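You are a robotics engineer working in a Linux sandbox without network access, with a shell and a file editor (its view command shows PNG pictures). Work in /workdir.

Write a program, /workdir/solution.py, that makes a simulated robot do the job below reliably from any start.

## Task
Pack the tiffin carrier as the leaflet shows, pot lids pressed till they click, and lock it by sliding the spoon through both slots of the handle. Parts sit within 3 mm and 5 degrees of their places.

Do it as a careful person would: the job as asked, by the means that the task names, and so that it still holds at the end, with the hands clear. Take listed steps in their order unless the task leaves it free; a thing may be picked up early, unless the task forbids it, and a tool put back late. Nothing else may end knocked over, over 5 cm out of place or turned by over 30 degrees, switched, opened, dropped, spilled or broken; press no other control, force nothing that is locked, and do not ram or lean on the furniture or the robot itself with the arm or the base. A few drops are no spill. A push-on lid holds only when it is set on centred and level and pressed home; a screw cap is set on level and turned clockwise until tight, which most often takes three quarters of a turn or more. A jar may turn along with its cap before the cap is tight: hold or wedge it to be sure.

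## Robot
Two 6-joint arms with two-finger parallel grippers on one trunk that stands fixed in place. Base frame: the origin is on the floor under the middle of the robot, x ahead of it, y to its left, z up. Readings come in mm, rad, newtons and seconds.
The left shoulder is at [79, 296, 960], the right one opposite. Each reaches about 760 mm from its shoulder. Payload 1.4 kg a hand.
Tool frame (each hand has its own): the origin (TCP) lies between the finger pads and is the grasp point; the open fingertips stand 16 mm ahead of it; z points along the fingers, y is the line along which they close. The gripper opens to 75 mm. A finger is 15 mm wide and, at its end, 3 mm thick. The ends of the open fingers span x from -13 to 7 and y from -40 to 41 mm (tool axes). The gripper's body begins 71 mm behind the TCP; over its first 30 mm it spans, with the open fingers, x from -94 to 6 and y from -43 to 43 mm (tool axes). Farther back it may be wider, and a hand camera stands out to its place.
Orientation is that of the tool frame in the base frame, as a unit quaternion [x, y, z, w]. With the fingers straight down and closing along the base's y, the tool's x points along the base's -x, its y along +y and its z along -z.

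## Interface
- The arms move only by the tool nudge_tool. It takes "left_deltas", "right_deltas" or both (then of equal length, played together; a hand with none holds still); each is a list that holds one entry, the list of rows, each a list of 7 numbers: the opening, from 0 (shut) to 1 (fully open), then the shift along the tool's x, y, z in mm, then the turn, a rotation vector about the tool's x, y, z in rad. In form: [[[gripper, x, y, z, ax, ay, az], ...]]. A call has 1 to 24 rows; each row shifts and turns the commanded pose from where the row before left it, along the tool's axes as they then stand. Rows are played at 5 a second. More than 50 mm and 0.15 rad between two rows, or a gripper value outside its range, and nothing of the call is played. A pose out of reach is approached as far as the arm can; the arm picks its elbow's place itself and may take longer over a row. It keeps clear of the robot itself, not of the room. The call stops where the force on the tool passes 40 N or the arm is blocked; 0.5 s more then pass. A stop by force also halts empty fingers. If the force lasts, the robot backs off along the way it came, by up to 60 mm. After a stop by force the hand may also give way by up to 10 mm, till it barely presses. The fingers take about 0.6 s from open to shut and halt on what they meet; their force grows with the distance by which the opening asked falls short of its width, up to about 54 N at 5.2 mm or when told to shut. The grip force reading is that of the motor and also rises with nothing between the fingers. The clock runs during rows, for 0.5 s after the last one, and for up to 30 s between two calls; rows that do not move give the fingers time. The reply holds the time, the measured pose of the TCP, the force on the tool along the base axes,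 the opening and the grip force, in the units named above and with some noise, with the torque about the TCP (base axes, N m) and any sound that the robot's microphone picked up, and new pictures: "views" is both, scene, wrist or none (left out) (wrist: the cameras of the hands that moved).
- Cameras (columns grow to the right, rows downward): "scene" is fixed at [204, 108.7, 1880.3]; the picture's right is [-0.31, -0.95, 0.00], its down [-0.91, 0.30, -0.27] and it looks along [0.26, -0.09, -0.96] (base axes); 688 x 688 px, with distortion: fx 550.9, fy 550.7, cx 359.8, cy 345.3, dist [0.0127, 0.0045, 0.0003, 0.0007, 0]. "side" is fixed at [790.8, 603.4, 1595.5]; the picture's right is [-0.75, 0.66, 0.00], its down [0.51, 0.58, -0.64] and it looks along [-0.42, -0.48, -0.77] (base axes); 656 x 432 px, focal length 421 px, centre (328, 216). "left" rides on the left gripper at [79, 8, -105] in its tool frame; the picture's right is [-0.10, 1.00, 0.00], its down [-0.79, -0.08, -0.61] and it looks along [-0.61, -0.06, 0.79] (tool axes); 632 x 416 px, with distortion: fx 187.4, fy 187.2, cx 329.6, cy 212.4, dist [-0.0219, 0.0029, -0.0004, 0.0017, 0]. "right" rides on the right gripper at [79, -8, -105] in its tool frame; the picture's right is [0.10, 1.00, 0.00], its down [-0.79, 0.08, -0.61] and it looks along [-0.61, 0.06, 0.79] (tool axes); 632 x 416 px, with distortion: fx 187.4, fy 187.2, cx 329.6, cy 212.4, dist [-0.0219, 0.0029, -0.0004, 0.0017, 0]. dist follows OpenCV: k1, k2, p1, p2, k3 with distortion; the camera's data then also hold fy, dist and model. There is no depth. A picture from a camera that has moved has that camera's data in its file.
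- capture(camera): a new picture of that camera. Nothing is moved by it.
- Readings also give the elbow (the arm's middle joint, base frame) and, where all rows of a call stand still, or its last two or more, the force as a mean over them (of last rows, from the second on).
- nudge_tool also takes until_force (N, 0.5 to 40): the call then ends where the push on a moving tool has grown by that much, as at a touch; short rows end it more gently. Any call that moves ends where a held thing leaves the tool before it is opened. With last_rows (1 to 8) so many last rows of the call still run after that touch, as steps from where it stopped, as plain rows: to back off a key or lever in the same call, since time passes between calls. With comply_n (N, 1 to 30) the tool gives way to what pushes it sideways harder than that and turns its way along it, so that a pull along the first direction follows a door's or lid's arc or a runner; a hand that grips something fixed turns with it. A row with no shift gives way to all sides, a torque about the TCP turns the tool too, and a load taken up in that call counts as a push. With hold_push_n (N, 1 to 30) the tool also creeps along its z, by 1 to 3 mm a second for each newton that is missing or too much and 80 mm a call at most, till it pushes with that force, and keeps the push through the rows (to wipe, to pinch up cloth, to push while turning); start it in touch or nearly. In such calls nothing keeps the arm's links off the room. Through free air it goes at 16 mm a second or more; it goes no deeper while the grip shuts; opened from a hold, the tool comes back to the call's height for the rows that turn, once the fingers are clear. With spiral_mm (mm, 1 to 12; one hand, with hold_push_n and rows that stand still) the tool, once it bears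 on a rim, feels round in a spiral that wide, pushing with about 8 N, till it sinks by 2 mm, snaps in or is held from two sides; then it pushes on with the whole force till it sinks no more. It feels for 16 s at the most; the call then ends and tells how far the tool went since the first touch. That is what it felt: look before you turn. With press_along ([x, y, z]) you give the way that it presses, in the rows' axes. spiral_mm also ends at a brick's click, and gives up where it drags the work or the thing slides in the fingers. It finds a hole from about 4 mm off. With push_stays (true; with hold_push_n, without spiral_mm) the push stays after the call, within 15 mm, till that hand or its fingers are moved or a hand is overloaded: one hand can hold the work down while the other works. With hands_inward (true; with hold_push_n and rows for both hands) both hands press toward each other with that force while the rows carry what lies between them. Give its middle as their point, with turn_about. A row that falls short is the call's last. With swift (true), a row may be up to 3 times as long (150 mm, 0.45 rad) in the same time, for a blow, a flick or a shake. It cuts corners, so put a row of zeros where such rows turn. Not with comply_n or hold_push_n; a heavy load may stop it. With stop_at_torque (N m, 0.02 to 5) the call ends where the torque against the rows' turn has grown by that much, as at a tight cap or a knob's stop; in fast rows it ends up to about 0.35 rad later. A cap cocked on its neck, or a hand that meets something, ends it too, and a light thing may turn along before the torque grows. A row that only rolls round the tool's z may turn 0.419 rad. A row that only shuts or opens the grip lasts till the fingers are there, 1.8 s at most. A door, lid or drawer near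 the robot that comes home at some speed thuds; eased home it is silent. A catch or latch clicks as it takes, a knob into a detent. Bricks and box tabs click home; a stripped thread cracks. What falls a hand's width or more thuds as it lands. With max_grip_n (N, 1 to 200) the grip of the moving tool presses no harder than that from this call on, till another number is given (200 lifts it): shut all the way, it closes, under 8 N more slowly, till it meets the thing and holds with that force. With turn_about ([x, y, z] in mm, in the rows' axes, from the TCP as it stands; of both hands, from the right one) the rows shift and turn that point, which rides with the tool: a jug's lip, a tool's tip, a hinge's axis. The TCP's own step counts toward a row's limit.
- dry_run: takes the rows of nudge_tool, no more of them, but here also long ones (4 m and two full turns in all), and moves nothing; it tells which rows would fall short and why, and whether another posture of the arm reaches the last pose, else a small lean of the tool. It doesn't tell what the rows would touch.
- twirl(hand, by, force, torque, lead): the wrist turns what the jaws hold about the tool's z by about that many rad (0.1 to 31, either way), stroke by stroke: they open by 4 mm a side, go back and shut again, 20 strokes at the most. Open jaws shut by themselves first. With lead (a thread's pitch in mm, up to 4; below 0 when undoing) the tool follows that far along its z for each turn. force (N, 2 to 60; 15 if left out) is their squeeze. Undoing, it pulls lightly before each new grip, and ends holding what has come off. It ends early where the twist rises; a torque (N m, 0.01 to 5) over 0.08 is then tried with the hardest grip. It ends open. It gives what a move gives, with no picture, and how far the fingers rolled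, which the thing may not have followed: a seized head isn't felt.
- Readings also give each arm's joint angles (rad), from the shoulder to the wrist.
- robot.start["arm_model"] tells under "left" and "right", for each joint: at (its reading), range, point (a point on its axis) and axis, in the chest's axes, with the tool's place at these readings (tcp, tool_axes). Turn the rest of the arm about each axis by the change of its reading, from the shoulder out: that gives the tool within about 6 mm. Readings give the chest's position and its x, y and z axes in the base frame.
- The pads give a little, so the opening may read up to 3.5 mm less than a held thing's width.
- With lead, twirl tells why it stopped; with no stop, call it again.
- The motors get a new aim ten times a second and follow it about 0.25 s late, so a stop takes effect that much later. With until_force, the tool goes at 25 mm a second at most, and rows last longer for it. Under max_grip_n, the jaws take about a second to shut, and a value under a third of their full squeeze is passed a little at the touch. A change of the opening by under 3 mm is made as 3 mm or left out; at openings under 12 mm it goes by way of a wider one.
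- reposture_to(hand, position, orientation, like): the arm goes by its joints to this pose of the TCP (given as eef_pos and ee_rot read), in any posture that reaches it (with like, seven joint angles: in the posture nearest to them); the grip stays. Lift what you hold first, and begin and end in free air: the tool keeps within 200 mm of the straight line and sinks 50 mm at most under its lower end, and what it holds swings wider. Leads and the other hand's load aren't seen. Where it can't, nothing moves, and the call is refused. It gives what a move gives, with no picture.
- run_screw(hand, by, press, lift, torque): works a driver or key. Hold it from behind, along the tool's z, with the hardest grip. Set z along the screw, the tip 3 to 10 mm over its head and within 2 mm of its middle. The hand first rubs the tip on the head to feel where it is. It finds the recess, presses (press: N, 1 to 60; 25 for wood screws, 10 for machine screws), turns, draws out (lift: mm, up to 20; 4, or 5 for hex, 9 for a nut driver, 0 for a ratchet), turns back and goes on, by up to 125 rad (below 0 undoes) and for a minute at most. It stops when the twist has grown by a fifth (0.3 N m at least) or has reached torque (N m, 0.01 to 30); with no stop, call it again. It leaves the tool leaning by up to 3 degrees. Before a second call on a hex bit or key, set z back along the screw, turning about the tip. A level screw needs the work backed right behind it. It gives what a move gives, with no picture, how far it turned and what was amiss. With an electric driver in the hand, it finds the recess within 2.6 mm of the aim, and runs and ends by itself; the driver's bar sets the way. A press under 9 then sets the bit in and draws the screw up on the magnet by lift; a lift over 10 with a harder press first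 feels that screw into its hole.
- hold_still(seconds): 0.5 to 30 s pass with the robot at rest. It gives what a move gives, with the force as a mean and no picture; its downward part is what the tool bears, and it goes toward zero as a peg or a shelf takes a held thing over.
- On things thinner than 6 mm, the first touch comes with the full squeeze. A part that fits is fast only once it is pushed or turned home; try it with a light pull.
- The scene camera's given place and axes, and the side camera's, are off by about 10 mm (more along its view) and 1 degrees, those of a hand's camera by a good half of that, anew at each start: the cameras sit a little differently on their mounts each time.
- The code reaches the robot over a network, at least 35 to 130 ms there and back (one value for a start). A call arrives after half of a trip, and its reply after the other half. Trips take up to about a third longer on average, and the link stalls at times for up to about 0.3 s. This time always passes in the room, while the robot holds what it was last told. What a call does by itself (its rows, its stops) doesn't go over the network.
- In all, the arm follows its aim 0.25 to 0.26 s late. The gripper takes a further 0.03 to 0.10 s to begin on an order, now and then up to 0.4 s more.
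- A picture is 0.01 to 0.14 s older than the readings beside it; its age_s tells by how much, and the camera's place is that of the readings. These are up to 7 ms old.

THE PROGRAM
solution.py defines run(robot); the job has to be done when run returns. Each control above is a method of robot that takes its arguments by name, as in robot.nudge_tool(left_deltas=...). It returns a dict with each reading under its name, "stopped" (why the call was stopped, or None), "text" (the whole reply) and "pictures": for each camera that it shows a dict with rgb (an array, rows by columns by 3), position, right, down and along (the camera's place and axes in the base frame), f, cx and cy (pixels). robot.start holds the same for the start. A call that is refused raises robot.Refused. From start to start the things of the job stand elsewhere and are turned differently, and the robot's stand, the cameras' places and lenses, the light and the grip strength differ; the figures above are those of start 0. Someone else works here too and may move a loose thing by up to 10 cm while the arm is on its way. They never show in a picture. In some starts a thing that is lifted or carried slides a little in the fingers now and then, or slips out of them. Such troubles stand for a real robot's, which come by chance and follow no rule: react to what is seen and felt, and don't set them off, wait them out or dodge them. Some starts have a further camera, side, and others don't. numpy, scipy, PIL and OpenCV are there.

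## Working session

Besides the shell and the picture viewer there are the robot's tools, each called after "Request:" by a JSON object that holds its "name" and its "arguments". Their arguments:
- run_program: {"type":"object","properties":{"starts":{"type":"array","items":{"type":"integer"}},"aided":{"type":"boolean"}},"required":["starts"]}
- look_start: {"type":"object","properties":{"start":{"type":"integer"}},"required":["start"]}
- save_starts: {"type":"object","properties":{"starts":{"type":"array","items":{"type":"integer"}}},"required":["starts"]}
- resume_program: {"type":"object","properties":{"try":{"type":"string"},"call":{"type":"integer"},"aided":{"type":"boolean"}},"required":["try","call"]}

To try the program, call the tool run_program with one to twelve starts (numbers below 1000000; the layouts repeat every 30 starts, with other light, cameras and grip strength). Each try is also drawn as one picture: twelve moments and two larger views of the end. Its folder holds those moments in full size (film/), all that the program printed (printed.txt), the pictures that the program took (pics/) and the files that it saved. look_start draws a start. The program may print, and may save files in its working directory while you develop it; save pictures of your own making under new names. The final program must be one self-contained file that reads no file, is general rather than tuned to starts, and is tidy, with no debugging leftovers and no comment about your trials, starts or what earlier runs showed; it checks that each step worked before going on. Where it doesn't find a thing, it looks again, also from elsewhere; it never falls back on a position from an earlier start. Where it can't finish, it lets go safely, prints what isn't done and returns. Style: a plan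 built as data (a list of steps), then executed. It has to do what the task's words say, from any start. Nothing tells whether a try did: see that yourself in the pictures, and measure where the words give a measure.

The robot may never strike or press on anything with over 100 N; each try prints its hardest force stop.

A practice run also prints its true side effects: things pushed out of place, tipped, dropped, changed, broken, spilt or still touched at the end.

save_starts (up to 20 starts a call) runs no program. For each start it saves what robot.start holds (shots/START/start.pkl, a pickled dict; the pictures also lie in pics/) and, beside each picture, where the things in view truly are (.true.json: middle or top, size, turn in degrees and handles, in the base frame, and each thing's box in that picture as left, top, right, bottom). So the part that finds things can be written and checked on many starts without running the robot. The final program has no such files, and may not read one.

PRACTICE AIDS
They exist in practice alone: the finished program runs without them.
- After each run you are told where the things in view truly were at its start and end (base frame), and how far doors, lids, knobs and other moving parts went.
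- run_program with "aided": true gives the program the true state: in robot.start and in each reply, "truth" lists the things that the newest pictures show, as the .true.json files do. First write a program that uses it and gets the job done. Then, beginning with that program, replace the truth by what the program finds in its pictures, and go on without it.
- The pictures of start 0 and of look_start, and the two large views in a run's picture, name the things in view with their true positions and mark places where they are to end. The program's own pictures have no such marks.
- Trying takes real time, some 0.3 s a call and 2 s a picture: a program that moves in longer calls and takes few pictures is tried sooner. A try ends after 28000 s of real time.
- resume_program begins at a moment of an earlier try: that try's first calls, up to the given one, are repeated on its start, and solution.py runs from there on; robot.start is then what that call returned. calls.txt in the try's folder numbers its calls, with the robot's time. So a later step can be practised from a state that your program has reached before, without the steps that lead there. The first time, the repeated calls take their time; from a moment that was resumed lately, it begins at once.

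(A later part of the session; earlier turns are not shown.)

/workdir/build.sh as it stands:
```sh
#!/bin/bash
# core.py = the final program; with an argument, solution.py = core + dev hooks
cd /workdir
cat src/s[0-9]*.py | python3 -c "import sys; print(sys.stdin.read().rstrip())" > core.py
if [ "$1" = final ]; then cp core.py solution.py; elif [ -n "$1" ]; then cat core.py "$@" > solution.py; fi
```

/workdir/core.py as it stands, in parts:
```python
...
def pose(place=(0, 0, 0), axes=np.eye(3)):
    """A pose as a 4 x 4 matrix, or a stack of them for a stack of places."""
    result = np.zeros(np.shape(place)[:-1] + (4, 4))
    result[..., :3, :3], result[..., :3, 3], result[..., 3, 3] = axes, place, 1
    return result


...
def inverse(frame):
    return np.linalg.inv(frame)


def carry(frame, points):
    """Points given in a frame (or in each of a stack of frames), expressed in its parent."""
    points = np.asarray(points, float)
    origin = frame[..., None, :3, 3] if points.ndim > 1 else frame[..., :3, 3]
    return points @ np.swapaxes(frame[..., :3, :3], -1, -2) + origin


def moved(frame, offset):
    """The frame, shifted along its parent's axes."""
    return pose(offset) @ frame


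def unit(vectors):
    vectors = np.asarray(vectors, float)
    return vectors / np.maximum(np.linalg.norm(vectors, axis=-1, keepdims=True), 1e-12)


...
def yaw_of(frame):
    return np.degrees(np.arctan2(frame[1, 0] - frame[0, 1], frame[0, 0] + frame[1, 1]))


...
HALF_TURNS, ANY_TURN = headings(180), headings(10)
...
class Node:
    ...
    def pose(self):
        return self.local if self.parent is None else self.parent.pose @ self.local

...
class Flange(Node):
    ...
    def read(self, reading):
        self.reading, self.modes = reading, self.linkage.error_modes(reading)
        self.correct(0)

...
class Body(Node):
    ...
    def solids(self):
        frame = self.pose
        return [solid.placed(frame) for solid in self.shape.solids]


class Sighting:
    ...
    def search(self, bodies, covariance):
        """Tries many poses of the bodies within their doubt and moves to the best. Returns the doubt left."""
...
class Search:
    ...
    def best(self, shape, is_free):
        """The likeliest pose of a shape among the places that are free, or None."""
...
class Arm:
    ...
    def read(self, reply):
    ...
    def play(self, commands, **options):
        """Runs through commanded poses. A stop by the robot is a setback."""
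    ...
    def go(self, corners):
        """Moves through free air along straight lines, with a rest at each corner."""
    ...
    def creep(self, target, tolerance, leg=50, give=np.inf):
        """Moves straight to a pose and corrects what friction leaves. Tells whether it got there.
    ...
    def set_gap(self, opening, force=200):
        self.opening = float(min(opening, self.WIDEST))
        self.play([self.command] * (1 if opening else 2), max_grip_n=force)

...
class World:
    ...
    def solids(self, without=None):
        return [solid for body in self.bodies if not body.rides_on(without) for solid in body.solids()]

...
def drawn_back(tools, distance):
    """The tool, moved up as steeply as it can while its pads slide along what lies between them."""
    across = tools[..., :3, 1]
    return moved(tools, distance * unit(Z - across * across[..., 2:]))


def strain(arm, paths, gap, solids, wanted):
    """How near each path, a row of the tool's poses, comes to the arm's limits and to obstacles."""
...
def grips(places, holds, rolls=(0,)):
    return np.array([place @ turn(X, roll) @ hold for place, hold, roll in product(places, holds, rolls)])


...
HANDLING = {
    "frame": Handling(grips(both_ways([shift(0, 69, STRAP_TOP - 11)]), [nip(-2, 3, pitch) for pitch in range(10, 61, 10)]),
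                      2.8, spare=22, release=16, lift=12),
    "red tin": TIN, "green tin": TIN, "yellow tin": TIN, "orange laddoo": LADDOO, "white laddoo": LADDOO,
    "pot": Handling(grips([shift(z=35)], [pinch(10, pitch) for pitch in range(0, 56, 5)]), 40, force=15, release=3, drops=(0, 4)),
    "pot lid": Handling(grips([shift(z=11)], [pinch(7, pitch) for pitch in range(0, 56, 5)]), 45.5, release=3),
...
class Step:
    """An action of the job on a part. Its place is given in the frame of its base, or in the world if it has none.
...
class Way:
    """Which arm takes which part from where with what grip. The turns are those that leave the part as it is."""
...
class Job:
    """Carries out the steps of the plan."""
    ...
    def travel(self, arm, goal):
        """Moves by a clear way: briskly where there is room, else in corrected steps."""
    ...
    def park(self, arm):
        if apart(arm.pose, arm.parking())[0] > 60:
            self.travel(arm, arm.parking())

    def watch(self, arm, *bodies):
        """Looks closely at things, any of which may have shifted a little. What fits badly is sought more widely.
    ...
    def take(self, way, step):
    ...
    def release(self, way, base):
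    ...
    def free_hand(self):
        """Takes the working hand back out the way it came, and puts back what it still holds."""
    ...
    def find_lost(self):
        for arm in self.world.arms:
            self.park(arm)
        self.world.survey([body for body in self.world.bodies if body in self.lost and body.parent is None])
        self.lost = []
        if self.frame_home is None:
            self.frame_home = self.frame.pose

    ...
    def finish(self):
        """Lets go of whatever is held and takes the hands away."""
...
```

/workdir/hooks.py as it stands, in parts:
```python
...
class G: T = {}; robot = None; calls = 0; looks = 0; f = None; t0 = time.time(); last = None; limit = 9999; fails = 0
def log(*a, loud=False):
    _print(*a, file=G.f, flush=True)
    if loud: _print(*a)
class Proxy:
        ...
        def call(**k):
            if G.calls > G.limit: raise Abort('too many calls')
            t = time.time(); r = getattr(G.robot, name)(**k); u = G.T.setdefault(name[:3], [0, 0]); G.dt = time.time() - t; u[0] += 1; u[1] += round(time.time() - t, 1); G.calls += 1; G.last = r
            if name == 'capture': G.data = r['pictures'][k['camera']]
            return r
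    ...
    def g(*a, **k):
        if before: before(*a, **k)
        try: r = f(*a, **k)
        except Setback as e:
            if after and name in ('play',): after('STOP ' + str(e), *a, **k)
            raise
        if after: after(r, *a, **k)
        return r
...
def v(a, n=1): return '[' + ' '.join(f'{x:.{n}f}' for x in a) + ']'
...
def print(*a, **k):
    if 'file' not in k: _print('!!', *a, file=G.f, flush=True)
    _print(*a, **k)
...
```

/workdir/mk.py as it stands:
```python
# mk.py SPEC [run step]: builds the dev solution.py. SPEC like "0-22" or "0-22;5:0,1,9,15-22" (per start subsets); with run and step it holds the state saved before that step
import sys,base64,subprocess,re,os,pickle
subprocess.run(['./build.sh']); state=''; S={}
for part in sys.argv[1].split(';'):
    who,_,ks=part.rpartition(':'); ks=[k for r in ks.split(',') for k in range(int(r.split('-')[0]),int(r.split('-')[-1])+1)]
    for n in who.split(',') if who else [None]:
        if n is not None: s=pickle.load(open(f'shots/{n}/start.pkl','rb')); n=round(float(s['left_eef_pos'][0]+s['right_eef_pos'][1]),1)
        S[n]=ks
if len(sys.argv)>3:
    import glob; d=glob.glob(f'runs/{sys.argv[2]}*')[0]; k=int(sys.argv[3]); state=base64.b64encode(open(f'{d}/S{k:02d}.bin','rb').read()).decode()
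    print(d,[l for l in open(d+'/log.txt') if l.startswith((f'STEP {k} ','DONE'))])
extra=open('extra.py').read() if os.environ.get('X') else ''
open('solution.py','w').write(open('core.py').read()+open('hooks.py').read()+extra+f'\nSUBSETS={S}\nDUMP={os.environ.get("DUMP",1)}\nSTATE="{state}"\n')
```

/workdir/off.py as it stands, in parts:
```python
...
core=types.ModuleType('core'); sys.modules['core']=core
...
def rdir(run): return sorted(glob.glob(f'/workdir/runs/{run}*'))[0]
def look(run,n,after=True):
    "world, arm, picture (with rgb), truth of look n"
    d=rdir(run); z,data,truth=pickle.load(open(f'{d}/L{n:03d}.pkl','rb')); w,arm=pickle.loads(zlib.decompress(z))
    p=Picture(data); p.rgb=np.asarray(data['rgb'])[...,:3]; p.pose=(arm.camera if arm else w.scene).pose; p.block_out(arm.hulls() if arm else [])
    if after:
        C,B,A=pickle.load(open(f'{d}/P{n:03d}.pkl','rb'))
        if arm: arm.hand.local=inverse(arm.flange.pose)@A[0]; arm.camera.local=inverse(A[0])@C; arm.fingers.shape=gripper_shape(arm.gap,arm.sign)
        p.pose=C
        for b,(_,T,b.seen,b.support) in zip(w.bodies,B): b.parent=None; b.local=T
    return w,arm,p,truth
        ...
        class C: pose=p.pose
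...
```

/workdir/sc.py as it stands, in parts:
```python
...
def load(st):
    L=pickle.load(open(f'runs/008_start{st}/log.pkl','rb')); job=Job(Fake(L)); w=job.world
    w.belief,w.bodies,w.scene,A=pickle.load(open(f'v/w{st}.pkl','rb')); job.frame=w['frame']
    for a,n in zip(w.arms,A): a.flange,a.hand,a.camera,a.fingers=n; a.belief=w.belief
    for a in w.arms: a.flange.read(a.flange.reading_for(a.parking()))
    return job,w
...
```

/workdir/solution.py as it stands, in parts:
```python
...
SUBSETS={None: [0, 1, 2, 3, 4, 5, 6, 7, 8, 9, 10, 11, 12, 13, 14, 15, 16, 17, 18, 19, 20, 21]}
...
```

View /workdir/v/m0.png

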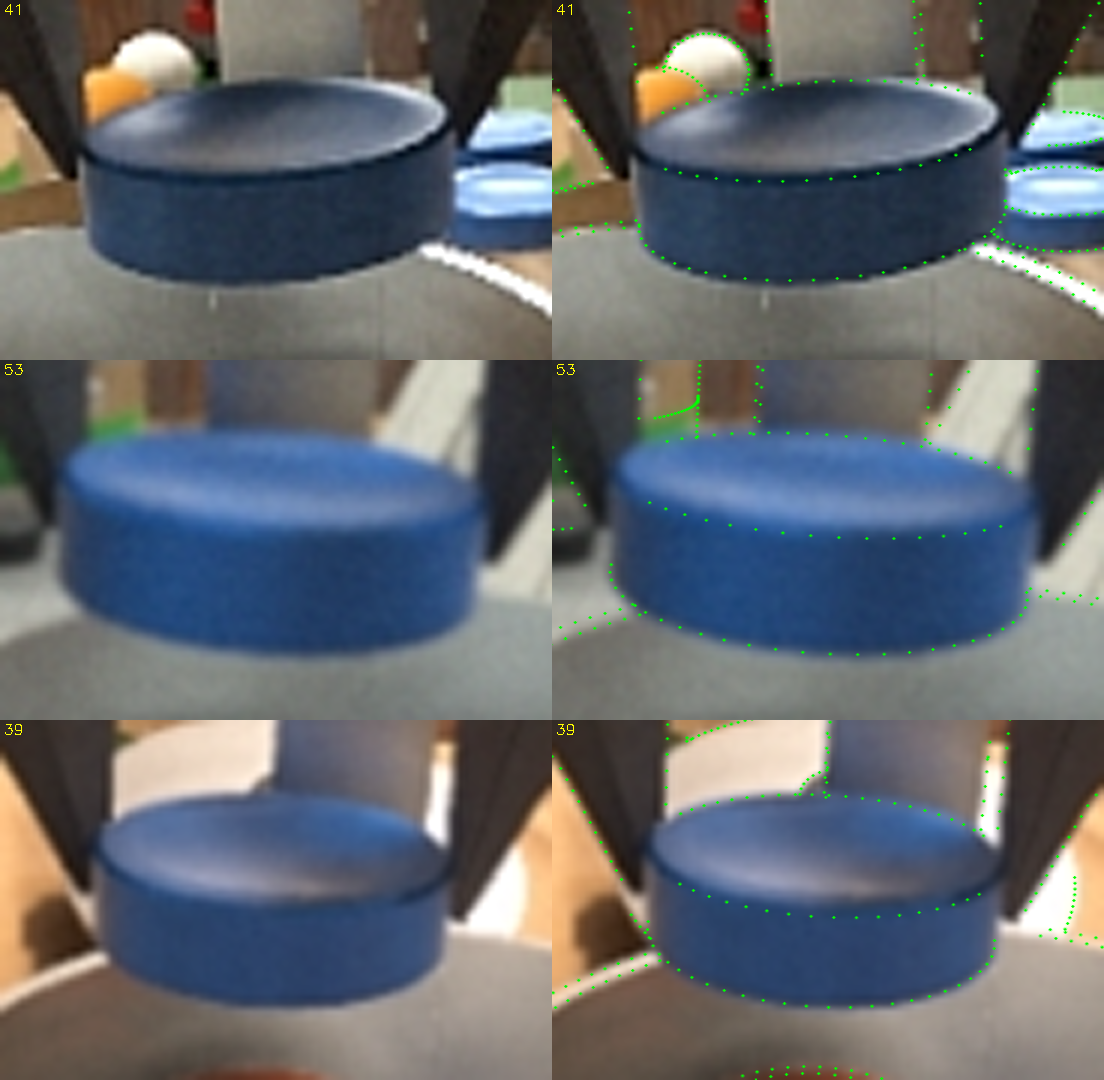

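```bash
cd /workdir && sed -n '/^STEP 3 /,/^STEP 4 /p' runs/024_start9/log.txt | grep -v creep | sed -n '9,36p' | sed 's/ t[0-9.]* r[0-9.]*//; s/-0\.0/0/g; s/0\.0/0/g' | cut -c1-260; echo; sed -n '/^STEP 3 /,/^STEP 4 /p' runs/024_start22/log.txt | grep -v creep | sed -n '9,20p' | sed 's/ t[0-9.]* r[0-9.]*//; s/-0\.0/0/g; s/0\.0/0/g' | cut -c1-260; echo;  grep -A5 ' c78 ' runs/024_start13/log.txt | grep -v creep| sed 's/ t[0-9.]* r[0-9.]*//; s/-0\.0/0/g; s/0\.0/0/g' | cut -c1-260
```

```text
  LOOK 24 c97 r hand[0.6 -0.8 0 0.1 0.1 0.1] fg0.47  | green tin 206 s0.17 c-1.0 d[0 0 0 0 0 0] | pot 327 s0.30 c0.9 d[0.2 0.2 -0.1 0 0 0] | pot 330 s0.24 c1.0 d[0.1 0 0 0 0 0] | handle 353 s0.24 c1.0 d[0 0 0 0 0 0] | divider 266 s0.23 c-1.0 d[0 0 -0.1 0 0 0]
   c98 r2 [417.7 -234.0 827.5] lag [1.2 -0.2 -1.4] 0.2 F [0 -0 1] g52.0/0    
   c99 r3 [417.7 -234.4 798.3] lag [1.3 0.6 0.5] 0.5 F [-2 1 1] g52.0/0    
   c100 r2 [418.2 -234.6 798.1] lag [0.8 0.8 0.7] 0.3 F [-0 -0 2] g39.1/11    {'max_grip_n': 15}
   c101 r4 [417.7 -233.5 851.6] lag [1.8 -0.7 1.4] 0.8 F [-0 -0 -3] g39.1/11 T[420 -235 831 y-90 t0]   
   c102 r14 [534.0 7.3 867.6] lag [3.8 2.1 3.4] 0.7 F [-4 -1 -1] g39.1/10 T[531 9 841 y-80 t1]   
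  LOOK 25 c103 r hand[6.3 6.5 3.8 -0.2 0.2 -0.1] fg0.51  | red tin 1139 s0.33 c-1.0 d[0 0.3 0 0.1 0.1 0] | frame 738 s0.30 c-1.0 d[0.3 1.0 -0.1 0 0 0.1] | pot 226 s0.32 c-1.0 d[-4.2 0.9 -0.4 1.4 6.6 0.1]
   c104 r2 [536.6 9.1 868.2] lag [2.7 2.1 4.1] 0.6 F [2 2 -1] g39.1/11 T[541 10 848 y-80 t7]   
   c105 r1 [537.3 10.8 870.4] lag [2.0 1.4 3.2] 0.6 F [-1 -0 -2] g39.1/11 T[542 10 851 y-80 t7]   
   c106 r4 [535.8 10.3 829.7] lag [3.0 1.6 0.7] 0.7 F [-1 0 0] g39.1/10 T[542 10 810 y-80 t7]   
   c107 r1 [535.8 10.6 828.1] lag [3.5 1.4 0.5] 0.8 F [-0 -1 0] g39.1/11 T[542 10 809 y-80 t7]   
  LOOK 26 c108 r hand[-0.1 -0.7 0.1 0.1 0 0.1] fg0.57  | red tin 1041 s0.37 c-1.0 d[0.2 0.2 0.1 -0.1 0.1 -0.1] | yellow tin 262 s0.23 c-1.0 d[0 0 0 0 0 0] | frame 665 s0.32 c-1.0 d[-0.4 0.8 0.1 -0.1 0 -0.2] | pot 182 s0.35 c-1.0 d[-0.2 -0.1 0 -0.1 0.2 0] | han
   c109 r2 [536.6 12.4 813.1] lag [3.4 0.8 1.0] 0.3 F [-2 -0 1] g39.1/11 T[542 12 794 y-80 t7]   
  LOOK 27 c110 r hand[0.6 0 0.6 0 0 -0.1] fg0.44  | red tin 340 s0.36 c-1.0 d[0.1 0 0 0 0 0] | frame 455 s0.31 c-1.0 d[-0.3 0.4 0 -0.1 0 0.2] | pot 0 s00 c-1.0 d[0 0 0 0 0 0] | handle 389 s0.16 c-1.0 d[0 0 0 0 0 0]
  LOOK 28 c110 r hand[0 0 0.1 0 0 0] fg0.44  | red tin 345 s0.36 c-1.0 d[0 0 0 0 0 0] | frame 455 s0.31 c-1.0 d[0 0 0 0 0 0] | pot 0 s00 c-1.0 d[0 0 0 0 0 0] | handle 383 s0.17 c-1.0 d[0 0 0 0 0 0]
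   c111 r1 [537.7 12.0 810.2] lag [2.2 1.1 0] 0.4 F [2 0 1] g39.1/10 T[543 12 791 y-80 t7]   
   c112 r1 [537.5 12.6 810.3] lag [1.6 0.6 -0.8] 0.4 F [2 1 1] g39.1/10 T[543 12 791 y-80 t7]   
   c113 r1 [537.3 11.9 809.6] lag [1.1 0.9 -0.8] 0.4 F [1 0 0] g39.1/11 T[543 11 791 y-80 t7]   
   c114 r1 [537.4 11.7 809.6] lag [1.0 1.1 -0.8] 0.3 F [-2 -1 0] g42.8/0    {'max_grip_n': 200}
   c115 r3 [537.8 13.7 837.3] lag [0.4 -0.6 1.6] 0.3 F [0 1 -1] g42.8/0    
  LOOK 29 c116 r hand[0.3 -0.3 -0.1 0.1 -0.1 0] fg0.57  | red tin 1074 s0.33 c-1.0 d[0.1 -0.4 0 0.1 0 0] | green tin 276 s0.21 c-1.0 d[0 0 0 0 0 0] | yellow tin 220 s0.20 c-1.0 d[0 0 0 0 0 0] | frame 673 s0.27 c-1.0 d[-1.6 1.3 0 0 0 -2.4] | pot 248 s0.29 c0.7 
  LOOK 30 c116 r hand[0 -0.1 0 0.1 0 0] fg0.57  | red tin 1091 s0.33 c-1.0 d[0 0 0 0 0 0] | green tin 276 s0.21 c-1.0 d[0 0 0 0 0 0] | yellow tin 220 s0.22 c-1.0 d[0 0 0 0 0 0] | frame 678 s0.27 c-1.0 d[0.1 -0.1 0 0 0 0] | pot 248 s0.30 c0.7 d[-0.1 0.1 -0.1 0 
  MISFIT pot [0.7 0.2] [-0.5 -0.4 0.2 0.1 -0.2 59.9]
  FRAME [548.4 -13.8 759.0 -0.2 0 -12.5] | pot [-14.7 -29.0 7.5 0.1 0 -60.4] T[529 -46 784 y-20 t0] | pot [-14.9 28.6 7.2 0 -0.2 59.7] T[539 11 784 y-77 t0]
  TRUE pot [-16.7 28.3 -7.0] yaw 24 tilt 0 basetilt 0 est [-0.5 -0.4 0.2 0.1 -0.2 59.9] goal [-17.0 29.4 3.4]
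STEP 4 pot call 116 real 414 cpu 42 {'nud': (90, 315), 'cap': (26, 46)}

  LOOK 15 c61 r hand[1.8 0 -1.1 -0.2 0.4 0.2] fg0.57  | pot 305 s0.36 c0.7 d[-0.5 -0.2 -0.1 0 0 0]
   c62 r2 [310.1 -209.4 829.0] lag [-1.6 1.0 -0.9] 0.2 F [-0 -0 2] g52.1/0    
   c63 r3 [307.6 -207.5 801.3] lag [-1.0 0.7 -1.9] 0.4 F [0 -1 2] g52.1/0    
   c64 r2 [307.1 -207.4 800.9] lag [-0.5 0.6 -1.5] 0.2 F [0 -1 1] g38.8/11    {'max_grip_n': 15}
   c65 r4 [305.7 -207.0 853.5] lag [0.4 0.2 0.8] 0.5 F [-1 -1 -1] g38.8/12 T[319 -185 829 y-90 t0]   
   c66 r14 [454.4 54.5 871.6] lag [-0.6 3.2 1.2] 0.4 F [-4 -3 -1] g38.8/11 T[469 76 841 y-100 t1]   
  LOOK 16 c67 r hand[6.8 -0.7 3.2 0 1.2 -0.1] fg0.61  | red tin 1231 s0.39 c-1.0 d[0.1 0.3 0 0.1 0.2 0] | frame 772 s0.36 c-1.0 d[-0.6 -0.4 0.1 0 -0.1 -0.1] | pot 225 s0.37 c-1.0 d[-4.7 1.1 -1.1 1.5 7.1 0]
   c68 r3 [452.5 56.6 871.6] lag [0.3 1.5 2.7] 0.8 F [2 2 -0] g38.8/11 T[470 82 848 y-100 t7]   
   c69 r3 [453.3 57.6 831.2] lag [0.1 0.5 1.4] 0.6 F [-1 -0 1] g38.8/12 T[469 84 809 y-100 t8]   
   c70 r1 [452.1 56.3 830.2] lag [1.2 1.0 2.0] 0.5 F [3 2 -1] g38.8/11 T[468 83 807 y-100 t8]   
   c71 r1 [452.4 56.4 830] lag [1.7 1.1 2.4] 0.5 F [0 -0 -1] g38.8/11 T[468 83 807 y-100 t8]   
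  LOOK 17 c72 r hand[0.5 0.5 0.1 0.1 -0.1 -0.1] fg0.61  | red tin 1041 s0.44 c-1.0 d[0.1 0.1 -0.2 -0.1 0.1 0] | frame 783 s0.31 c-1.0 d[0.1 -0.3 0.1 0 0 -0.1] | pot 169 s0.47 c-1.0 d[-0.3 0.3 0 0.7 0.4 0]

  LOOK 19 c78 r hand[0.4 1.5 1.2 -0.3 0 0] fg0.54  | red tin 915 s0.38 c-1.0 d[0.3 0 -0.1 0 0 0.1] | frame 655 s0.32 c-1.0 d[0.6 0.3 0 0 0.1 -0.2] | pot 182 s0.39 c0 d[0 -0.3 -0.1 -0.7 -0.1 0]
   c79 r1 [530 -97.2 875.4] lag [-1.8 -1.0 -1.9] 0.9 F [-4 -1 -1] g39.4/11 T[524 -105 842 y67 t2]   
   c80 r1 [524.0 -99.8 870.2] lag [1.7 0.4 1.1] 0 F [-6 -2 -2] g39.4/11 T[526 -103 848 y67 t2]   
   c81 r4 [524.6 -100.8 828.0] lag [2.7 2.0 1.7] 0.5 F [4 2 -2] g39.4/11 T[528 -104 804 y67 t2]   
   c82 r1 [525.8 -98.6 829.7] lag [2.5 1.2 0.6] 0.5 F [-4 -1 -0] g39.4/11 T[530 -103 807 y67 t1]   
```

```bash
cd /workdir && grep -h -o "STOP [^{]*" runs/*/log.txt | sed 's/[0-9]\+/N/g' | sort | uniq -c | sort -rn | head; grep -l -i "slip\|left the\|no longer\|slid" runs/*/log.txt runs/*/printed.txt | head -20; ls runs | tr '\n' ' '
```

```text
     18 STOP the right arm was stopped: right hand out of reach, approached as far as the arm can 
      1 STOP the right arm was stopped: stopped in row N (right hand): the held thing left the tool; the commanded pose is now the measured one  
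      1 STOP the right arm was stopped: stopped in row N (right hand): the held thing left the tool; the commanded pose is now the measured one 
      1 STOP the left arm was stopped: stopped in row N (left hand): the held thing left the tool; the commanded pose is now the measured one  
runs/020_start13/log.txt
runs/024_start13/log.txt
runs/024_start2/log.txt
runs/024_start3/log.txt
runs/020_start13/printed.txt
runs/024_start13/printed.txt
003_start3 004_start0 005_start2 006_start2 007_start2 008_start0 008_start1 008_start13 008_start16 008_start18 008_start22 008_start25 008_start29 008_start3 008_start4 008_start5 008_start8 009_start2 010_start2 011_start5 012_start5 013_start2 013_start5 014_start2 015_start2 016_start2 017_start2 018_start0 018_start13 018_start2 018_start5 018_start7 018_start9 019_start0 020_start0 020_start1 020_start13 020_start14 020_start18 020_start2 020_start22 020_start3 020_start4 020_start5 020_start7 020_start9 021_start0 022_start0 023_start0 024_start0 024_start13 024_start2 024_start22 024_start3 024_start9 
```

```bash
cd /workdir && grep -h '^!!' runs/0[12]*/log.txt | sed 's/[0-9.]\+/N/g' | sort | uniq -c | sort -rn | head -40
```

```text
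     41 !! pot lid: the pot lid does not go in
     21 !! pot: the pot is not where it was
      9 !! pot: the right arm was stopped: right hand out of reach, approached as far as the arm can
      9 !! orange laddoo: the orange laddoo is not where it was
      7 !! pot lid: the pot lid is not where it was
      6 !! white laddoo: the white laddoo is nowhere to be seen
      6 !! pot lid: the right arm was stopped: right hand out of reach, approached as far as the arm can
      6 !! pot lid: the left arm finds no clear way
      4 !! white laddoo: the white laddoo is not where it was
      4 !! white laddoo: the fingers came down on the white laddoo
      4 !! pot: the right arm finds no clear way
      4 !! green tin: the frame is nowhere to be seen
      3 !! the right arm was stopped: right hand out of reach, approached as far as the arm can
      3 !! pot: the left arm finds no clear way
      3 !! pot: the fingers missed the pot
      3 !! carrier lid: the fingers came down on the carrier lid
      2 !! the left arm finds no clear way
      2 !! roll: the roll is not where it was
      2 !! pot lid: the right arm finds no clear way
      2 !! pot lid: the pot lid is N mm and N degrees off its place
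      2 !! Refused: N is not a number from N to N
      2 !! <run_path>NAbort: too many calls
      1 !! yellow tin: the yellow tin is not where it was
      1 !! yellow tin: the yellow tin is N mm and N degrees off its place
      1 !! white laddoo: the white laddoo is N mm and N degrees off its place
      1 !! white laddoo: the fingers missed the white laddoo
      1 !! red tin: the left arm was stopped: stopped in row N (left hand): the held thing left the tool; the commanded pose is now the measured one
      1 !! pot: the right arm was stopped: stopped in row N (right hand): the held thing left the tool; the commanded pose is now the measured one
      1 !! pot: the green tin has been moved
      1 !! pot: something is in the way of the left hand
      1 !! pot lid: the pot lid has turned in the fingers
      1 !! pot lid: the frame is not where it was
      1 !! pot lid: the frame has been moved
      1 !! orange laddoo: the orange laddoo is N mm and N degrees off its place
      1 !! green tin: the green tin does not go in
      1 !! green tin: the frame is not where it was
      1 !! divider: the right arm was stopped: stopped in row N (right hand): the held thing left the tool; the commanded pose is now the measured one
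      1 !! carrier lid: the fingers missed the carrier lid
```

```bash
cd /workdir && for r in 020_start13 024_start13; do grep -B3 -A12 "STOP.*left the tool" runs/$r/log.txt | grep '^   c[0-9]\|^!!\|^STEP\|locate' | sed 's/ t[0-9.]* r[0-9.]*//; s/-0\.0/0/g; s/0\.0/0/g' | cut -c1-170; echo; done; grep -n -i "slip\|left the\|no longer\|slid" runs/024_start2/log.txt runs/024_start3/log.txt | cut -c1-300 | head -5
```

```text
   c37 l2 [432.1 307.7 810.7] lag [0.1 0.9 0.1] 0.3 F [0 0 1] g23.2/0    
   c38 l2 [431.5 307.5 810.6] lag [0.7 1.1 0.3] 0.4 F [0 -0 0] g3.5/54    {'max_grip_n': 200}
   c39 l4 [431.8 308.6 864.1] lag [0 0.1 1.7] 0.4 F [-0 -0 -1] g0/40 T[468 252 787 y-93 t0] STOP the left arm was stopped: stopped in row 4 (left hand): the held thing le
   c191 r1 [416.0 -261.8 800.8] lag [-0.8 2.8 0.7] 0.4 F [-1 -0 1] g51.9/0    
   c192 r2 [417.4 -262.0 801.3] lag [-2.2 3.0 0.2] 0.4 F [-0 -0 -0] g38.9/10    {'max_grip_n': 15}
   c193 r4 [417.7 -261.8 854.6] lag [-1.1 2.5 2.2] 0.4 F [1 0 -2] g29.0/0 T[412 -254 776 y12 t0] STOP the right arm was stopped: stopped in row 4 (right hand): the held t

   c289 r2 [614.6 -265.1 795.0] lag [0.4 1.1 0.3] 0.1 F [1 0 0] g1.7/54    {'max_grip_n': 200}
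   c290 r4 [613.7 -265.9 847.7] lag [1.1 2.0 1.8] 0.3 F [-3 0 -0] g1.7/54 T[598 -290 830 y0 t1]   
   c291 r18 [463.0 -175.6 938.0] lag [108.7 122.3 -16.6] 13.6 F [4 0 -0] g0/41 T[491 -223 777 y2 t0] STOP the right arm was stopped: stopped in row 7 (right hand): the he

runs/024_start2/log.txt:1404:    self.slide(self.aim(point))
runs/024_start2/log.txt:1406:  File "solution.py", line 1111, in slide
runs/024_start3/log.txt:1441:    self.slide(self.aim(point))
runs/024_start3/log.txt:1443:  File "solution.py", line 1111, in slide
```

```bash
cd /workdir && cat > extra.py <<'E'

def run(robot):
    G.robot = robot; G.f = open('log.txt', 'w'); job = Job(Proxy()); w = job.world
    key = round(robot.start['left_eef_pos'][0] + robot.start['right_eef_pos'][1], 1); mode = SUBSETS.get(key, SUBSETS[None])[0]
    job.find_lost()
    def way_for(name, part):
        H = HANDLING[name]; best = None
        for arm in w.arms:
            tools = part.pose @ part.shape.turns[:, None] @ H.grips
            c = strain(arm, np.stack([tools, drawn_back(tools, 25), drawn_back(tools, 55)], 2), H.width + H.spare, w.solids(), 4)
            i, k = np.unravel_index(c.argmin(), c.shape)
            if best is None or c.min() < best.cost: best = Way(c.min(), arm, part, part.pose @ part.shape.turns[i], H.grips[k], np.eye(4), 0)
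        for a in w.arms:
            if a is not best.arm: job.park(a)
        return best
    if mode == 0:
        tests = {'roll': [(0, 1), (18.2, 200), (17.7, 3)], 'orange laddoo': [(0, 1), (36.3, 3)], 'white laddoo': [(0, 9), (0, 15)]}
        for name, T in tests.items():
            for part, (op, f) in zip([b for b in w.bodies if b.name == name], T):
              try:
                way = way_for(name, part); arm = way.arm; H = HANDLING[name]; part.local = way.origin
                job.travel(arm, drawn_back(part.pose @ way.grip, 55)); arm.set_gap(H.width + H.spare); job.watch(arm, part); arm.creep(part.pose @ way.grip, 1.2, leg=30); out = ''
                for k in range(5 if f < 9 or op else 1):
                    arm.opening = op; arm.play([arm.command] * 2, max_grip_n=f); out += f' {arm.gap}/{G.last[arm.side + "_finger_force"]}'
                    if k == 0: arm.play([arm.command] * 8); out += f'>{arm.gap}/{G.last[arm.side + "_finger_force"]}'
                    arm.set_gap(H.width + H.spare)
                log(name, v(part.pose[:2, 3], 0), op, f, out, loud=True); arm.creep(drawn_back(arm.pose, 55), 5, leg=60)
              except Setback as e: log(str(e), loud=True)
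    else:
        for name in ['pot'] * 9 + ['yellow tin'] * 4 + ['roll'] * 4 + ['handle'] * 3:
            try:
                job.free_hand()
                if job.lost: job.find_lost()
                part = w[name]; job.way = way = way_for(name, part); arm = way.arm; log('STEP 0', name, 'call', G.calls)
                job.take(way, Step('pack', name)); T = moved(arm.pose, 15 * Z); arm.go([T])
                for k in range(2): arm.go([moved(T, (0, 0, 60)), moved(T, (-60, 0, 60)), T])
                job.watch(arm, part); arm.creep(job.homes[part] @ inverse(part.local), 2, give=8); job.release(way, None); job.way = None
            except Setback as e: log('!!', str(e)); job.lost += e.lost
    job.finish(); log('DONE', G.calls, loud=True)
E
X=1 python3 mk.py "0;13:1"
```

```text
(no output)
```

Request:
{"name": "run_program", "arguments": {"starts": [13,22,2], "aided": true}}

```text
start 13: the program ran to its end; ended at 487 s after 328 calls; force stops 0; side effects: none; picture: runs/025_start13/film.png
truly, at the start (base frame, mm): red tin middle [470.0, 245.0, 787.0], turned -90.0 degrees; chutney pot middle [420.0, -265.0, 776.0], turned 0.0 degrees; chutney pot middle [420.0, -335.0, 776.0], turned -90.0 degrees; chutney pot middle [420.0, -405.0, 776.0], turned -90.0 degrees; pitha roll middle [393.0, -490.0, 769.0], turned -90.0 degrees; cross divider middle [600.0, -290.0, 777.0], turned 0.0 degrees; orange laddoo middle [570.0, -417.0, 777.0], turned 0.0 degrees; white coconut laddoo middle [570.0, -487.0, 777.0], turned 0.0 degrees; green tin middle [630.0, 248.0, 787.0], turned -90.0 degrees; orange laddoo middle [640.0, -417.0, 777.0], turned 0.0 degrees; pitha roll middle [445.0, -490.0, 769.0], turned -90.0 degrees; pitha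 roll middle [497.0, -490.0, 769.0], turned -90.0 degrees; white coconut laddoo middle [640.0, -487.0, 777.0], turned 0.0 degrees; carrier lid middle [599.0, 111.0, 791.0], turned 0.0 degrees; carrier handle middle [460.0, -100.0, 798.0], turned -90.0 degrees; locking spoon middle [375.0, -122.0, 775.0], turned -90.0 degrees
truly, at the end (base frame, mm): red tin middle [470.0, 245.0, 787.0], turned -90.0 degrees; chutney pot middle [370.0, -302.0, 776.0], turned -3.0 degrees; chutney pot middle [420.0, -335.0, 776.0], turned -90.0 degrees; chutney pot middle [420.0, -405.0, 776.0], turned -90.0 degrees; pitha roll middle [393.0, -490.0, 769.0], turned -90.0 degrees; cross divider middle [600.0, -290.0, 777.0], turned 0.0 degrees; orange laddoo middle [570.0, -417.0, 777.0], turned 0.0 degrees; white coconut laddoo middle [570.0, -487.0, 777.0], turned 0.0 degrees; green tin middle [630.0, 248.0, 787.0], turned -90.0 degrees; orange laddoo middle [640.0, -417.0, 777.0], turned 0.0 degrees; pitha roll middle [445.0, -490.0, 769.0], turned -89.0 degrees; pitha roll middle [497.0, -490.0, 769.0], turned -90.0 degrees; white coconut laddoo middle [640.0, -487.0, 777.0], turned 0.0 degrees; carrier lid middle [599.0, 111.0, 791.0], turned 0.0 degrees; carrier handle middle [518.0, -131.0, 777.0], turned -65.0 degrees; locking spoon middle [375.0, -122.0, 775.0], turned -90.0 degrees
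DONE 328

start 22: the program ran to its end; ended at 158 s after 103 calls; force stops 0; side effects: none; picture: runs/025_start22/film.png
truly, at the start (base frame, mm): red tin middle [370.0, 395.0, 787.0], turned -90.0 degrees; chutney pot middle [320.0, -115.0, 776.0], turned 0.0 degrees; chutney pot middle [320.0, -185.0, 776.0], turned -90.0 degrees; chutney pot middle [320.0, -255.0, 776.0], turned -90.0 degrees; pitha roll middle [293.0, -340.0, 769.0], turned -90.0 degrees; cross divider middle [500.0, -140.0, 777.0], turned 0.0 degrees; orange laddoo middle [470.0, -267.0, 777.0], turned 0.0 degrees; white coconut laddoo middle [470.0, -337.0, 777.0], turned 0.0 degrees; green tin middle [530.0, 395.0, 787.0], turned -90.0 degrees; orange laddoo middle [540.0, -267.0, 777.0], turned 0.0 degrees; pitha roll middle [345.0, -340.0, 769.0], turned -90.0 degrees; pitha roll middle [397.0, -340.0, 769.0], turned -90.0 degrees; white coconut laddoo middle [540.0, -337.0, 777.0], turned 0.0 degrees; carrier lid middle [506.0, 228.0, 771.0], turned -3.0 degrees; carrier handle middle [360.0, 50.0, 798.0], turned -90.0 degrees; locking spoon middle [275.0, 28.0, 775.0], turned -90.0 degrees
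truly, at the end (base frame, mm): red tin middle [370.0, 395.0, 787.0], turned -90.0 degrees; chutney pot middle [320.0, -115.0, 776.0], turned 0.0 degrees; chutney pot middle [320.0, -185.0, 776.0], turned -90.0 degrees; chutney pot middle [320.0, -255.0, 776.0], turned -90.0 degrees; pitha roll middle [502.0, -270.0, 770.0], turned -110.0 degrees; cross divider middle [500.0, -140.0, 777.0], turned 0.0 degrees; orange laddoo middle [391.0, -289.0, 777.0], turned -76.0 degrees; white coconut laddoo middle [470.0, -337.0, 777.0], turned 0.0 degrees; green tin middle [530.0, 395.0, 787.0], turned -90.0 degrees; orange laddoo middle [544.0, -268.0, 777.0], turned 5.0 degrees; pitha roll middle [347.0, -340.0, 769.0], turned -90.0 degrees; pitha roll middle [382.0, -341.0, 769.0], turned -68.0 degrees; white coconut laddoo middle [540.0, -337.0, 777.0], turned 0.0 degrees; carrier lid middle [506.0, 228.0, 771.0], turned -3.0 degrees; carrier handle middle [360.0, 50.0, 798.0], turned -90.0 degrees; locking spoon middle [275.0, 28.0, 775.0], turned -90.0 degrees
roll [335 -353] 0 1  20.3/1.6>20.3/1.0 20.3/0.6 15.0/14.2 18.2/2.0 17.5/1.8
roll [386 -355] 18.2 200  17.8/4.3>17.8/4.6 18.5/3.1 17.5/6.2 17.8/6.2 17.8/5.1
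the right arm was stopped: stopped in row 2 (right hand): the held thing left the tool; the commanded pose is now the measured one
orange laddoo [530 -284] 0 1  36.4/2.2>36.4/2.1 36.8/1.3 36.4/3.3 35.7/6.2 36.4/3.4
the right arm was stopped: stopped in row 2 (right hand): the held thing left the tool; the commanded pose is now the measured one
white laddoo [460 -353] 0 9  36.8/12.2>36.8/11.9
white laddoo [528 -353] 0 15  36.8/13.2>36.8/12.9
DONE 103

start 2: the program ran to its end; ended at 172 s after 111 calls; force stops 0; side effects: none; picture: runs/025_start2/film.png
truly, at the start (base frame, mm): red tin middle [370.0, 295.0, 787.0], turned -90.0 degrees; chutney pot middle [320.0, -215.0, 776.0], turned 0.0 degrees; chutney pot middle [320.0, -285.0, 776.0], turned -90.0 degrees; chutney pot middle [320.0, -355.0, 776.0], turned -90.0 degrees; pitha roll middle [293.0, -440.0, 769.0], turned -90.0 degrees; cross divider middle [500.0, -240.0, 777.0], turned 0.0 degrees; orange laddoo middle [470.0, -367.0, 777.0], turned 0.0 degrees; white coconut laddoo middle [470.0, -437.0, 777.0], turned 0.0 degrees; green tin middle [530.0, 295.0, 787.0], turned -90.0 degrees; orange laddoo middle [540.0, -367.0, 777.0], turned 0.0 degrees; pitha roll middle [345.0, -440.0, 769.0], turned -90.0 degrees; pitha roll middle [397.0, -440.0, 769.0], turned -90.0 degrees; white coconut laddoo middle [540.0, -437.0, 777.0], turned 0.0 degrees; carrier lid middle [514.0, 147.0, 771.0], turned 2.0 degrees; carrier handle middle [360.0, -50.0, 798.0], turned -90.0 degrees; locking spoon middle [275.0, -72.0, 775.0], turned -90.0 degrees
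truly, at the end (base frame, mm): red tin middle [370.0, 295.0, 787.0], turned -90.0 degrees; chutney pot middle [320.0, -215.0, 776.0], turned 0.0 degrees; chutney pot middle [320.0, -285.0, 776.0], turned -90.0 degrees; chutney pot middle [320.0, -355.0, 776.0], turned -90.0 degrees; pitha roll middle [293.0, -440.0, 769.0], turned -89.0 degrees; cross divider middle [500.0, -240.0, 777.0], turned 0.0 degrees; orange laddoo middle [470.0, -367.0, 777.0], turned -1.0 degrees; white coconut laddoo middle [470.0, -437.0, 777.0], turned 0.0 degrees; green tin middle [530.0, 295.0, 787.0], turned -90.0 degrees; orange laddoo middle [540.0, -367.0, 777.0], turned 0.0 degrees; pitha roll middle [344.0, -440.0, 769.0], turned -89.0 degrees; pitha roll middle [292.0, -372.0, 770.0], turned -51.0 degrees; white coconut laddoo middle [539.0, -436.0, 777.0], turned 0.0 degrees; carrier lid middle [514.0, 147.0, 771.0], turned 2.0 degrees; carrier handle middle [360.0, -50.0, 798.0], turned -90.0 degrees; locking spoon middle [275.0, -72.0, 775.0], turned -90.0 degrees
roll [335 -417] 0 1  18.9/3.3>18.9/2.2 20.2/1.1 20.5/0.9 20.9/1.6 20.0/1.2
the right arm was stopped: stopped in row 2 (right hand): the held thing left the tool; the commanded pose is now the measured one
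roll [283 -417] 17.7 3  18.0/4.7>18.0/4.3 18.0/4.2 18.0/4.4 18.0/4.6 18.7/2.8
orange laddoo [460 -342] 0 1  36.3/3.9>36.3/3.6 36.7/2.1 36.5/3.8 36.3/3.8 36.7/2.1
orange laddoo [529 -342] 36.3 3  36.7/4.4>36.7/5.2 36.7/5.0 36.7/4.9 36.7/5.0 36.7/5.4
white laddoo [460 -412] 0 9  37.4/8.5>37.4/8.1
white laddoo [529 -412] 0 15  37.2/13.0>37.2/12.6
DONE 111
```

```bash
cd /workdir && for r in 025_start22 025_start2; do grep -B4 "STOP.*left the tool" runs/$r/log.txt | grep '^   c[0-9]' | sed 's/ t[0-9.]* r[0-9.]*//; s/-0\.0/0/g; s/0\.0/0/g' | cut -c1-130; echo; done; python3 - <<'E'
import re,numpy as np
name=''
for l in open('runs/025_start13/log.txt'):
    if l.startswith('STEP'): print(); print(l.split()[2],end=': '); first=None
    if l.startswith('!!'): print(l.strip()[:60],end='')
    m=re.match(r'\s+c(\d+) \S(\d+) .*? \[(.*?)\] lag .* g([\d.]+)/\d+ (?:T\[(\S+) (\S+) (\S+) y(\S+) t(\S+)\])?',l)
    if m and m.group(5):
        P=np.array(m.group(3).split(),float); T=np.array(m.groups()[4:],float); c=np.r_[T[:3]-P,T[3:]]
        if first is None: first=c; print('t%d'%T[4],end=' ')
        d=c-first
        if np.abs(d).max()>1.6: print('c'+m.group(1),'g'+m.group(4),d.round(0).astype(int),end=' ')
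E
```

```text
   c50 r2 [283.1 -364.6 779.6] lag [0.7 -0.3 0.3] 0.2 F [0 -0 0] g17.8/5    {'max_grip_n': 3}
   c51 r8 [283.1 -364.6 779.6] lag [0.7 -0.3 0.3] 0.2 F [1 0 -0] g17.8/5    
   c52 r1 [283.1 -364.7 779.6] lag [0.7 -0.2 0.3] 0.2 F [-1 -1 -0] g32.9/0    {'max_grip_n': 200}
   c53 r2 [283.0 -365.0 779.6] lag [0.8 0.1 0.3] 0.3 F [0 -0 -0] g17.1/8  STOP the right arm was stopped: stopped in row 2 (right 
   c78 r2 [451.8 -279.6 787.6] lag [-1.1 -1.3 0.5] 0.2 F [2 0 0] g35.7/7    {'max_grip_n': 3}
   c79 r8 [451.8 -279.6 787.6] lag [-1.1 -1.3 0.5] 0.2 F [2 1 1] g35.7/7    
   c80 r1 [450.8 -279.8 787.2] lag [-0.1 -1.1 0.9] 0.2 F [1 0 0] g48.6/0    {'max_grip_n': 200}
   c81 r2 [451.4 -279.5 788.1] lag [-0.7 -1.4 0] 0.1 F [-1 -0 0] g35.3/9  STOP the right arm was stopped: stopped in row 2 (right 

   c33 r2 [387.4 -422.3 778.8] lag [0.3 0.1 1.1] 0.2 F [0 1 -1] g18.7/3    {'max_grip_n': 200}
   c34 r8 [387.4 -422.3 778.8] lag [0.3 0.1 1.1] 0.2 F [0 1 1] g18.7/3    
   c35 r1 [387.5 -422.1 778.8] lag [0.2 -0.1 1.1] 0.2 F [-1 0 0] g32.6/0    {'max_grip_n': 200}
   c36 r2 [387.4 -422.3 778.8] lag [0.3 0.1 1.1] 0.2 F [0 -1 -0] g17.8/5  STOP the right arm was stopped: stopped in row 2 (right 


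pot: !! the fingers missed the pot
pot: t0 
pot: t0 
pot: t0 c67 g38.9 [ 0 -2  0  0  0] 
pot: t0 
pot: t0 
pot: t0 c113 g38.9 [ 0 -1  0 -4  0] c114 g38.9 [ 0  1  0 -4  0] c116 g38.9 [ 1  1  0 -4  0] c117 g38.9 [ 1  1  0 -4  0] 
pot: t0 c132 g38.9 [ 1 -2  0  0  0] 
pot: t0 
yellow: 
yellow: 
yellow: 
yellow: 
roll: t0 !! the right arm was stopped: stopped in row 4 (right hand):
roll: t1 c242 g18.8 [2 2 1 0 0] 
roll: t0 c258 g18.6 [ 0 -2  1 -1  0] 
roll: t0 c270 g18.6 [ 0 -2  1  0  0] c273 g18.6 [ 0 -2  2 -1  1] c274 g18.6 [ 0 -2  2  0  1] 
handle: t0 c286 g0.0 [  90  -29 -151   25   98] !! the right arm was stopped: stopped in row 5 (right hand):
handle: !! the handle is not where it was
handle: !! the handle is not where it was
```

```bash
cd /workdir && cat > t.py <<'E'
from off import *
print=core._print
import re
for run in sys.argv[1:]:
    d=rdir(run); L=open(d+'/log.txt').read()
    for m in re.finditer(r'STEP (\d+) (\S+ laddoo|roll) call.*?\n  TRUE .*? \[(.*?)\].*?goal \[(.*?)\]',L,re.S):
        if m.group(0).count('STEP')>1: continue
        looks=[int(x) for x in re.findall(r'LOOK (\d+)',m.group(0))]; held=[]
        for n in looks:
            w,arm=pickle.loads(zlib.decompress(pickle.load(open(f'{d}/L{n:03d}.pkl','rb'))[0]))
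            if arm and arm.load: held.append((n,w.bodies.index(arm.load),arm.load.local.copy()))
        if not held: continue
        n,i,_=held[-1]; C,B,A=pickle.load(open(f'{d}/P{n:03d}.pkl','rb')); now=B[i][1]; nominal=A[0]@held[0][2]; c=np.array([0,0,10.3 if 'roll' in m.group(2) else 17.7])
        F=min([b[1] for b in B if b[0]=='frame'][0]@HALF_TURNS,key=lambda f:abs(yaw_of(f)))
        corr=F[:3,:3].T@(carry(now,c)-carry(nominal,c)); err=np.array(m.group(3).split(),float)-np.array(m.group(4).split(),float); los=F[:3,:3].T@unit(carry(now,c)-C[:3,3])
        print(run[4:],m.group(1),m.group(2)[:6],'corr',v(corr),'err',v(err[:2]),'err+corr',v(err[:2]+corr[:2]),'los',v(los),re.search(r'drop \d+',m.group(0)).group(0))
E
export OMP_NUM_THREADS=1; python3 t.py 024_start0 024_start13 024_start22 024_start9 024_start2
```

```text
start0 11 orange corr [-0.7 -1.0 0.3] err [0.8 2.8] err+corr [0.1 1.8] los [0.3 0.9 -0.3] drop 24
start0 12 orange corr [0.3 -0.0 0.1] err [1.8 -0.3] err+corr [2.1 -0.3] los [1.0 0.0 -0.1] drop 24
start0 13 white  corr [0.2 -0.1 -0.5] err [1.7 -0.0] err+corr [1.9 -0.1] los [1.0 0.1 -0.1] drop 24
start0 14 white  corr [-0.2 0.1 0.0] err [1.3 0.6] err+corr [1.1 0.7] los [1.0 0.1 -0.3] drop 24
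start0 16 roll corr [-0.2 5.3 -0.1] err [-0.9 -4.3] err+corr [-1.1 1.0] los [-0.0 1.0 -0.3] drop 16
start0 17 roll corr [-0.0 0.0 -0.0] err [0.2 -1.0] err+corr [0.2 -1.0] los [-0.0 1.0 -0.3] drop 8
start0 18 roll corr [-0.0 -0.5 0.2] err [0.5 1.2] err+corr [0.5 0.7] los [0.0 1.0 -0.3] drop 8
start13 11 orange corr [-0.3 -1.1 -0.7] err [0.9 1.1] err+corr [0.6 0.0] los [0.3 0.9 -0.1] drop 24
start13 12 orange corr [-0.4 0.1 0.3] err [1.6 1.5] err+corr [1.2 1.6] los [0.9 -0.0 -0.4] drop 24
start13 13 white  corr [-1.0 -0.1 -0.9] err [0.7 1.1] err+corr [-0.3 1.0] los [1.0 0.0 -0.3] drop 24
start13 14 white  corr [-0.2 -0.1 -0.5] err [1.3 -0.6] err+corr [1.1 -0.7] los [1.0 0.0 -0.3] drop 24
start13 16 roll corr [1.1 3.5 -5.9] err [0.7 -2.6] err+corr [1.8 0.9] los [-0.0 0.8 -0.5] drop 12
start13 17 roll corr [0.1 -1.1 0.3] err [-0.2 1.0] err+corr [-0.1 -0.1] los [-0.1 1.0 -0.3] drop 8
start13 18 roll corr [0.1 -0.2 0.4] err [0.7 0.8] err+corr [0.8 0.6] los [-0.0 1.0 -0.3] drop 8
start22 11 orange corr [-0.1 -0.5 -0.9] err [0.0 1.0] err+corr [-0.1 0.5] los [0.1 1.0 -0.1] drop 24
start22 12 orange corr [0.2 0.1 -0.8] err [2.0 0.0] err+corr [2.2 0.1] los [0.8 -0.6 -0.0] drop 24
start22 13 white  corr [-0.8 -0.1 -0.7] err [0.0 1.0] err+corr [-0.8 0.9] los [1.0 0.1 -0.0] drop 24
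start22 14 white  corr [-0.5 -0.1 -1.3] err [1.0 0.0] err+corr [0.5 -0.1] los [1.0 0.1 -0.2] drop 24
start22 16 roll corr [0.0 1.5 -1.0] err [-1.0 0.0] err+corr [-1.0 1.5] los [-0.0 1.0 -0.2] drop 16
start22 17 roll corr [0.0 0.0 0.0] err [0.0 -1.0] err+corr [0.0 -1.0] los [-0.1 1.0 -0.3] drop 8
start22 18 roll corr [0.0 0.8 0.1] err [1.0 -1.0] err+corr [1.0 -0.2] los [-0.0 1.0 -0.3] drop 8
start9 11 orange corr [-0.6 -0.9 -0.4] err [0.6 1.6] err+corr [0.0 0.7] los [0.3 0.9 -0.1] drop 24
start9 12 orange corr [-0.0 0.1 -0.2] err [1.2 -7.0] err+corr [1.2 -6.9] los [0.9 0.3 -0.1] drop 24
start9 13 white  corr [0.0 -0.0 0.0] err [0.0 -0.6] err+corr [0.0 -0.6] los [0.5 0.8 -0.3] drop 24
start9 14 white  corr [0.5 -1.2 -0.7] err [0.4 2.0] err+corr [0.9 0.8] los [-0.2 0.9 -0.3] drop 24
start9 16 roll corr [0.0 1.5 0.0] err [-0.5 -0.3] err+corr [-0.5 1.2] los [-0.1 1.0 -0.3] drop 16
start9 17 roll corr [0.0 0.0 0.0] err [1.0 -1.7] err+corr [1.0 -1.7] los [-0.0 1.0 -0.3] drop 4
start9 18 roll corr [0.3 -0.2 -0.7] err [4.9 0.5] err+corr [5.2 0.3] los [-0.0 1.0 -0.2] drop 12
start2 11 orange corr [-0.1 -0.6 -0.5] err [-0.2 0.4] err+corr [-0.3 -0.2] los [0.1 0.9 -0.3] drop 24
start2 12 orange corr [-0.5 0.3 0.2] err [0.2 -0.4] err+corr [-0.3 -0.1] los [-0.1 0.5 -0.8] drop 24
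start2 13 white  corr [-0.3 -0.0 0.2] err [0.4 0.2] err+corr [0.1 0.2] los [0.8 0.1 -0.6] drop 16
start2 14 white  corr [-0.3 0.0 0.0] err [-0.4 -0.2] err+corr [-0.7 -0.2] los [0.8 0.1 -0.6] drop 20
start2 16 roll corr [-1.7 0.5 -1.7] err [-1.3 1.2] err+corr [-3.0 1.7] los [-0.2 0.8 -0.6] drop 8
start2 17 roll corr [0.1 0.5 0.2] err [-35.3 1.2] err+corr [-35.2 1.7] los [-0.1 0.8 -0.6] drop 8
start2 18 roll corr [1.4 1.3 -0.8] err [-34.7 -0.7] err+corr [-33.3 0.6] los [0.1 0.8 -0.6] drop 8
```

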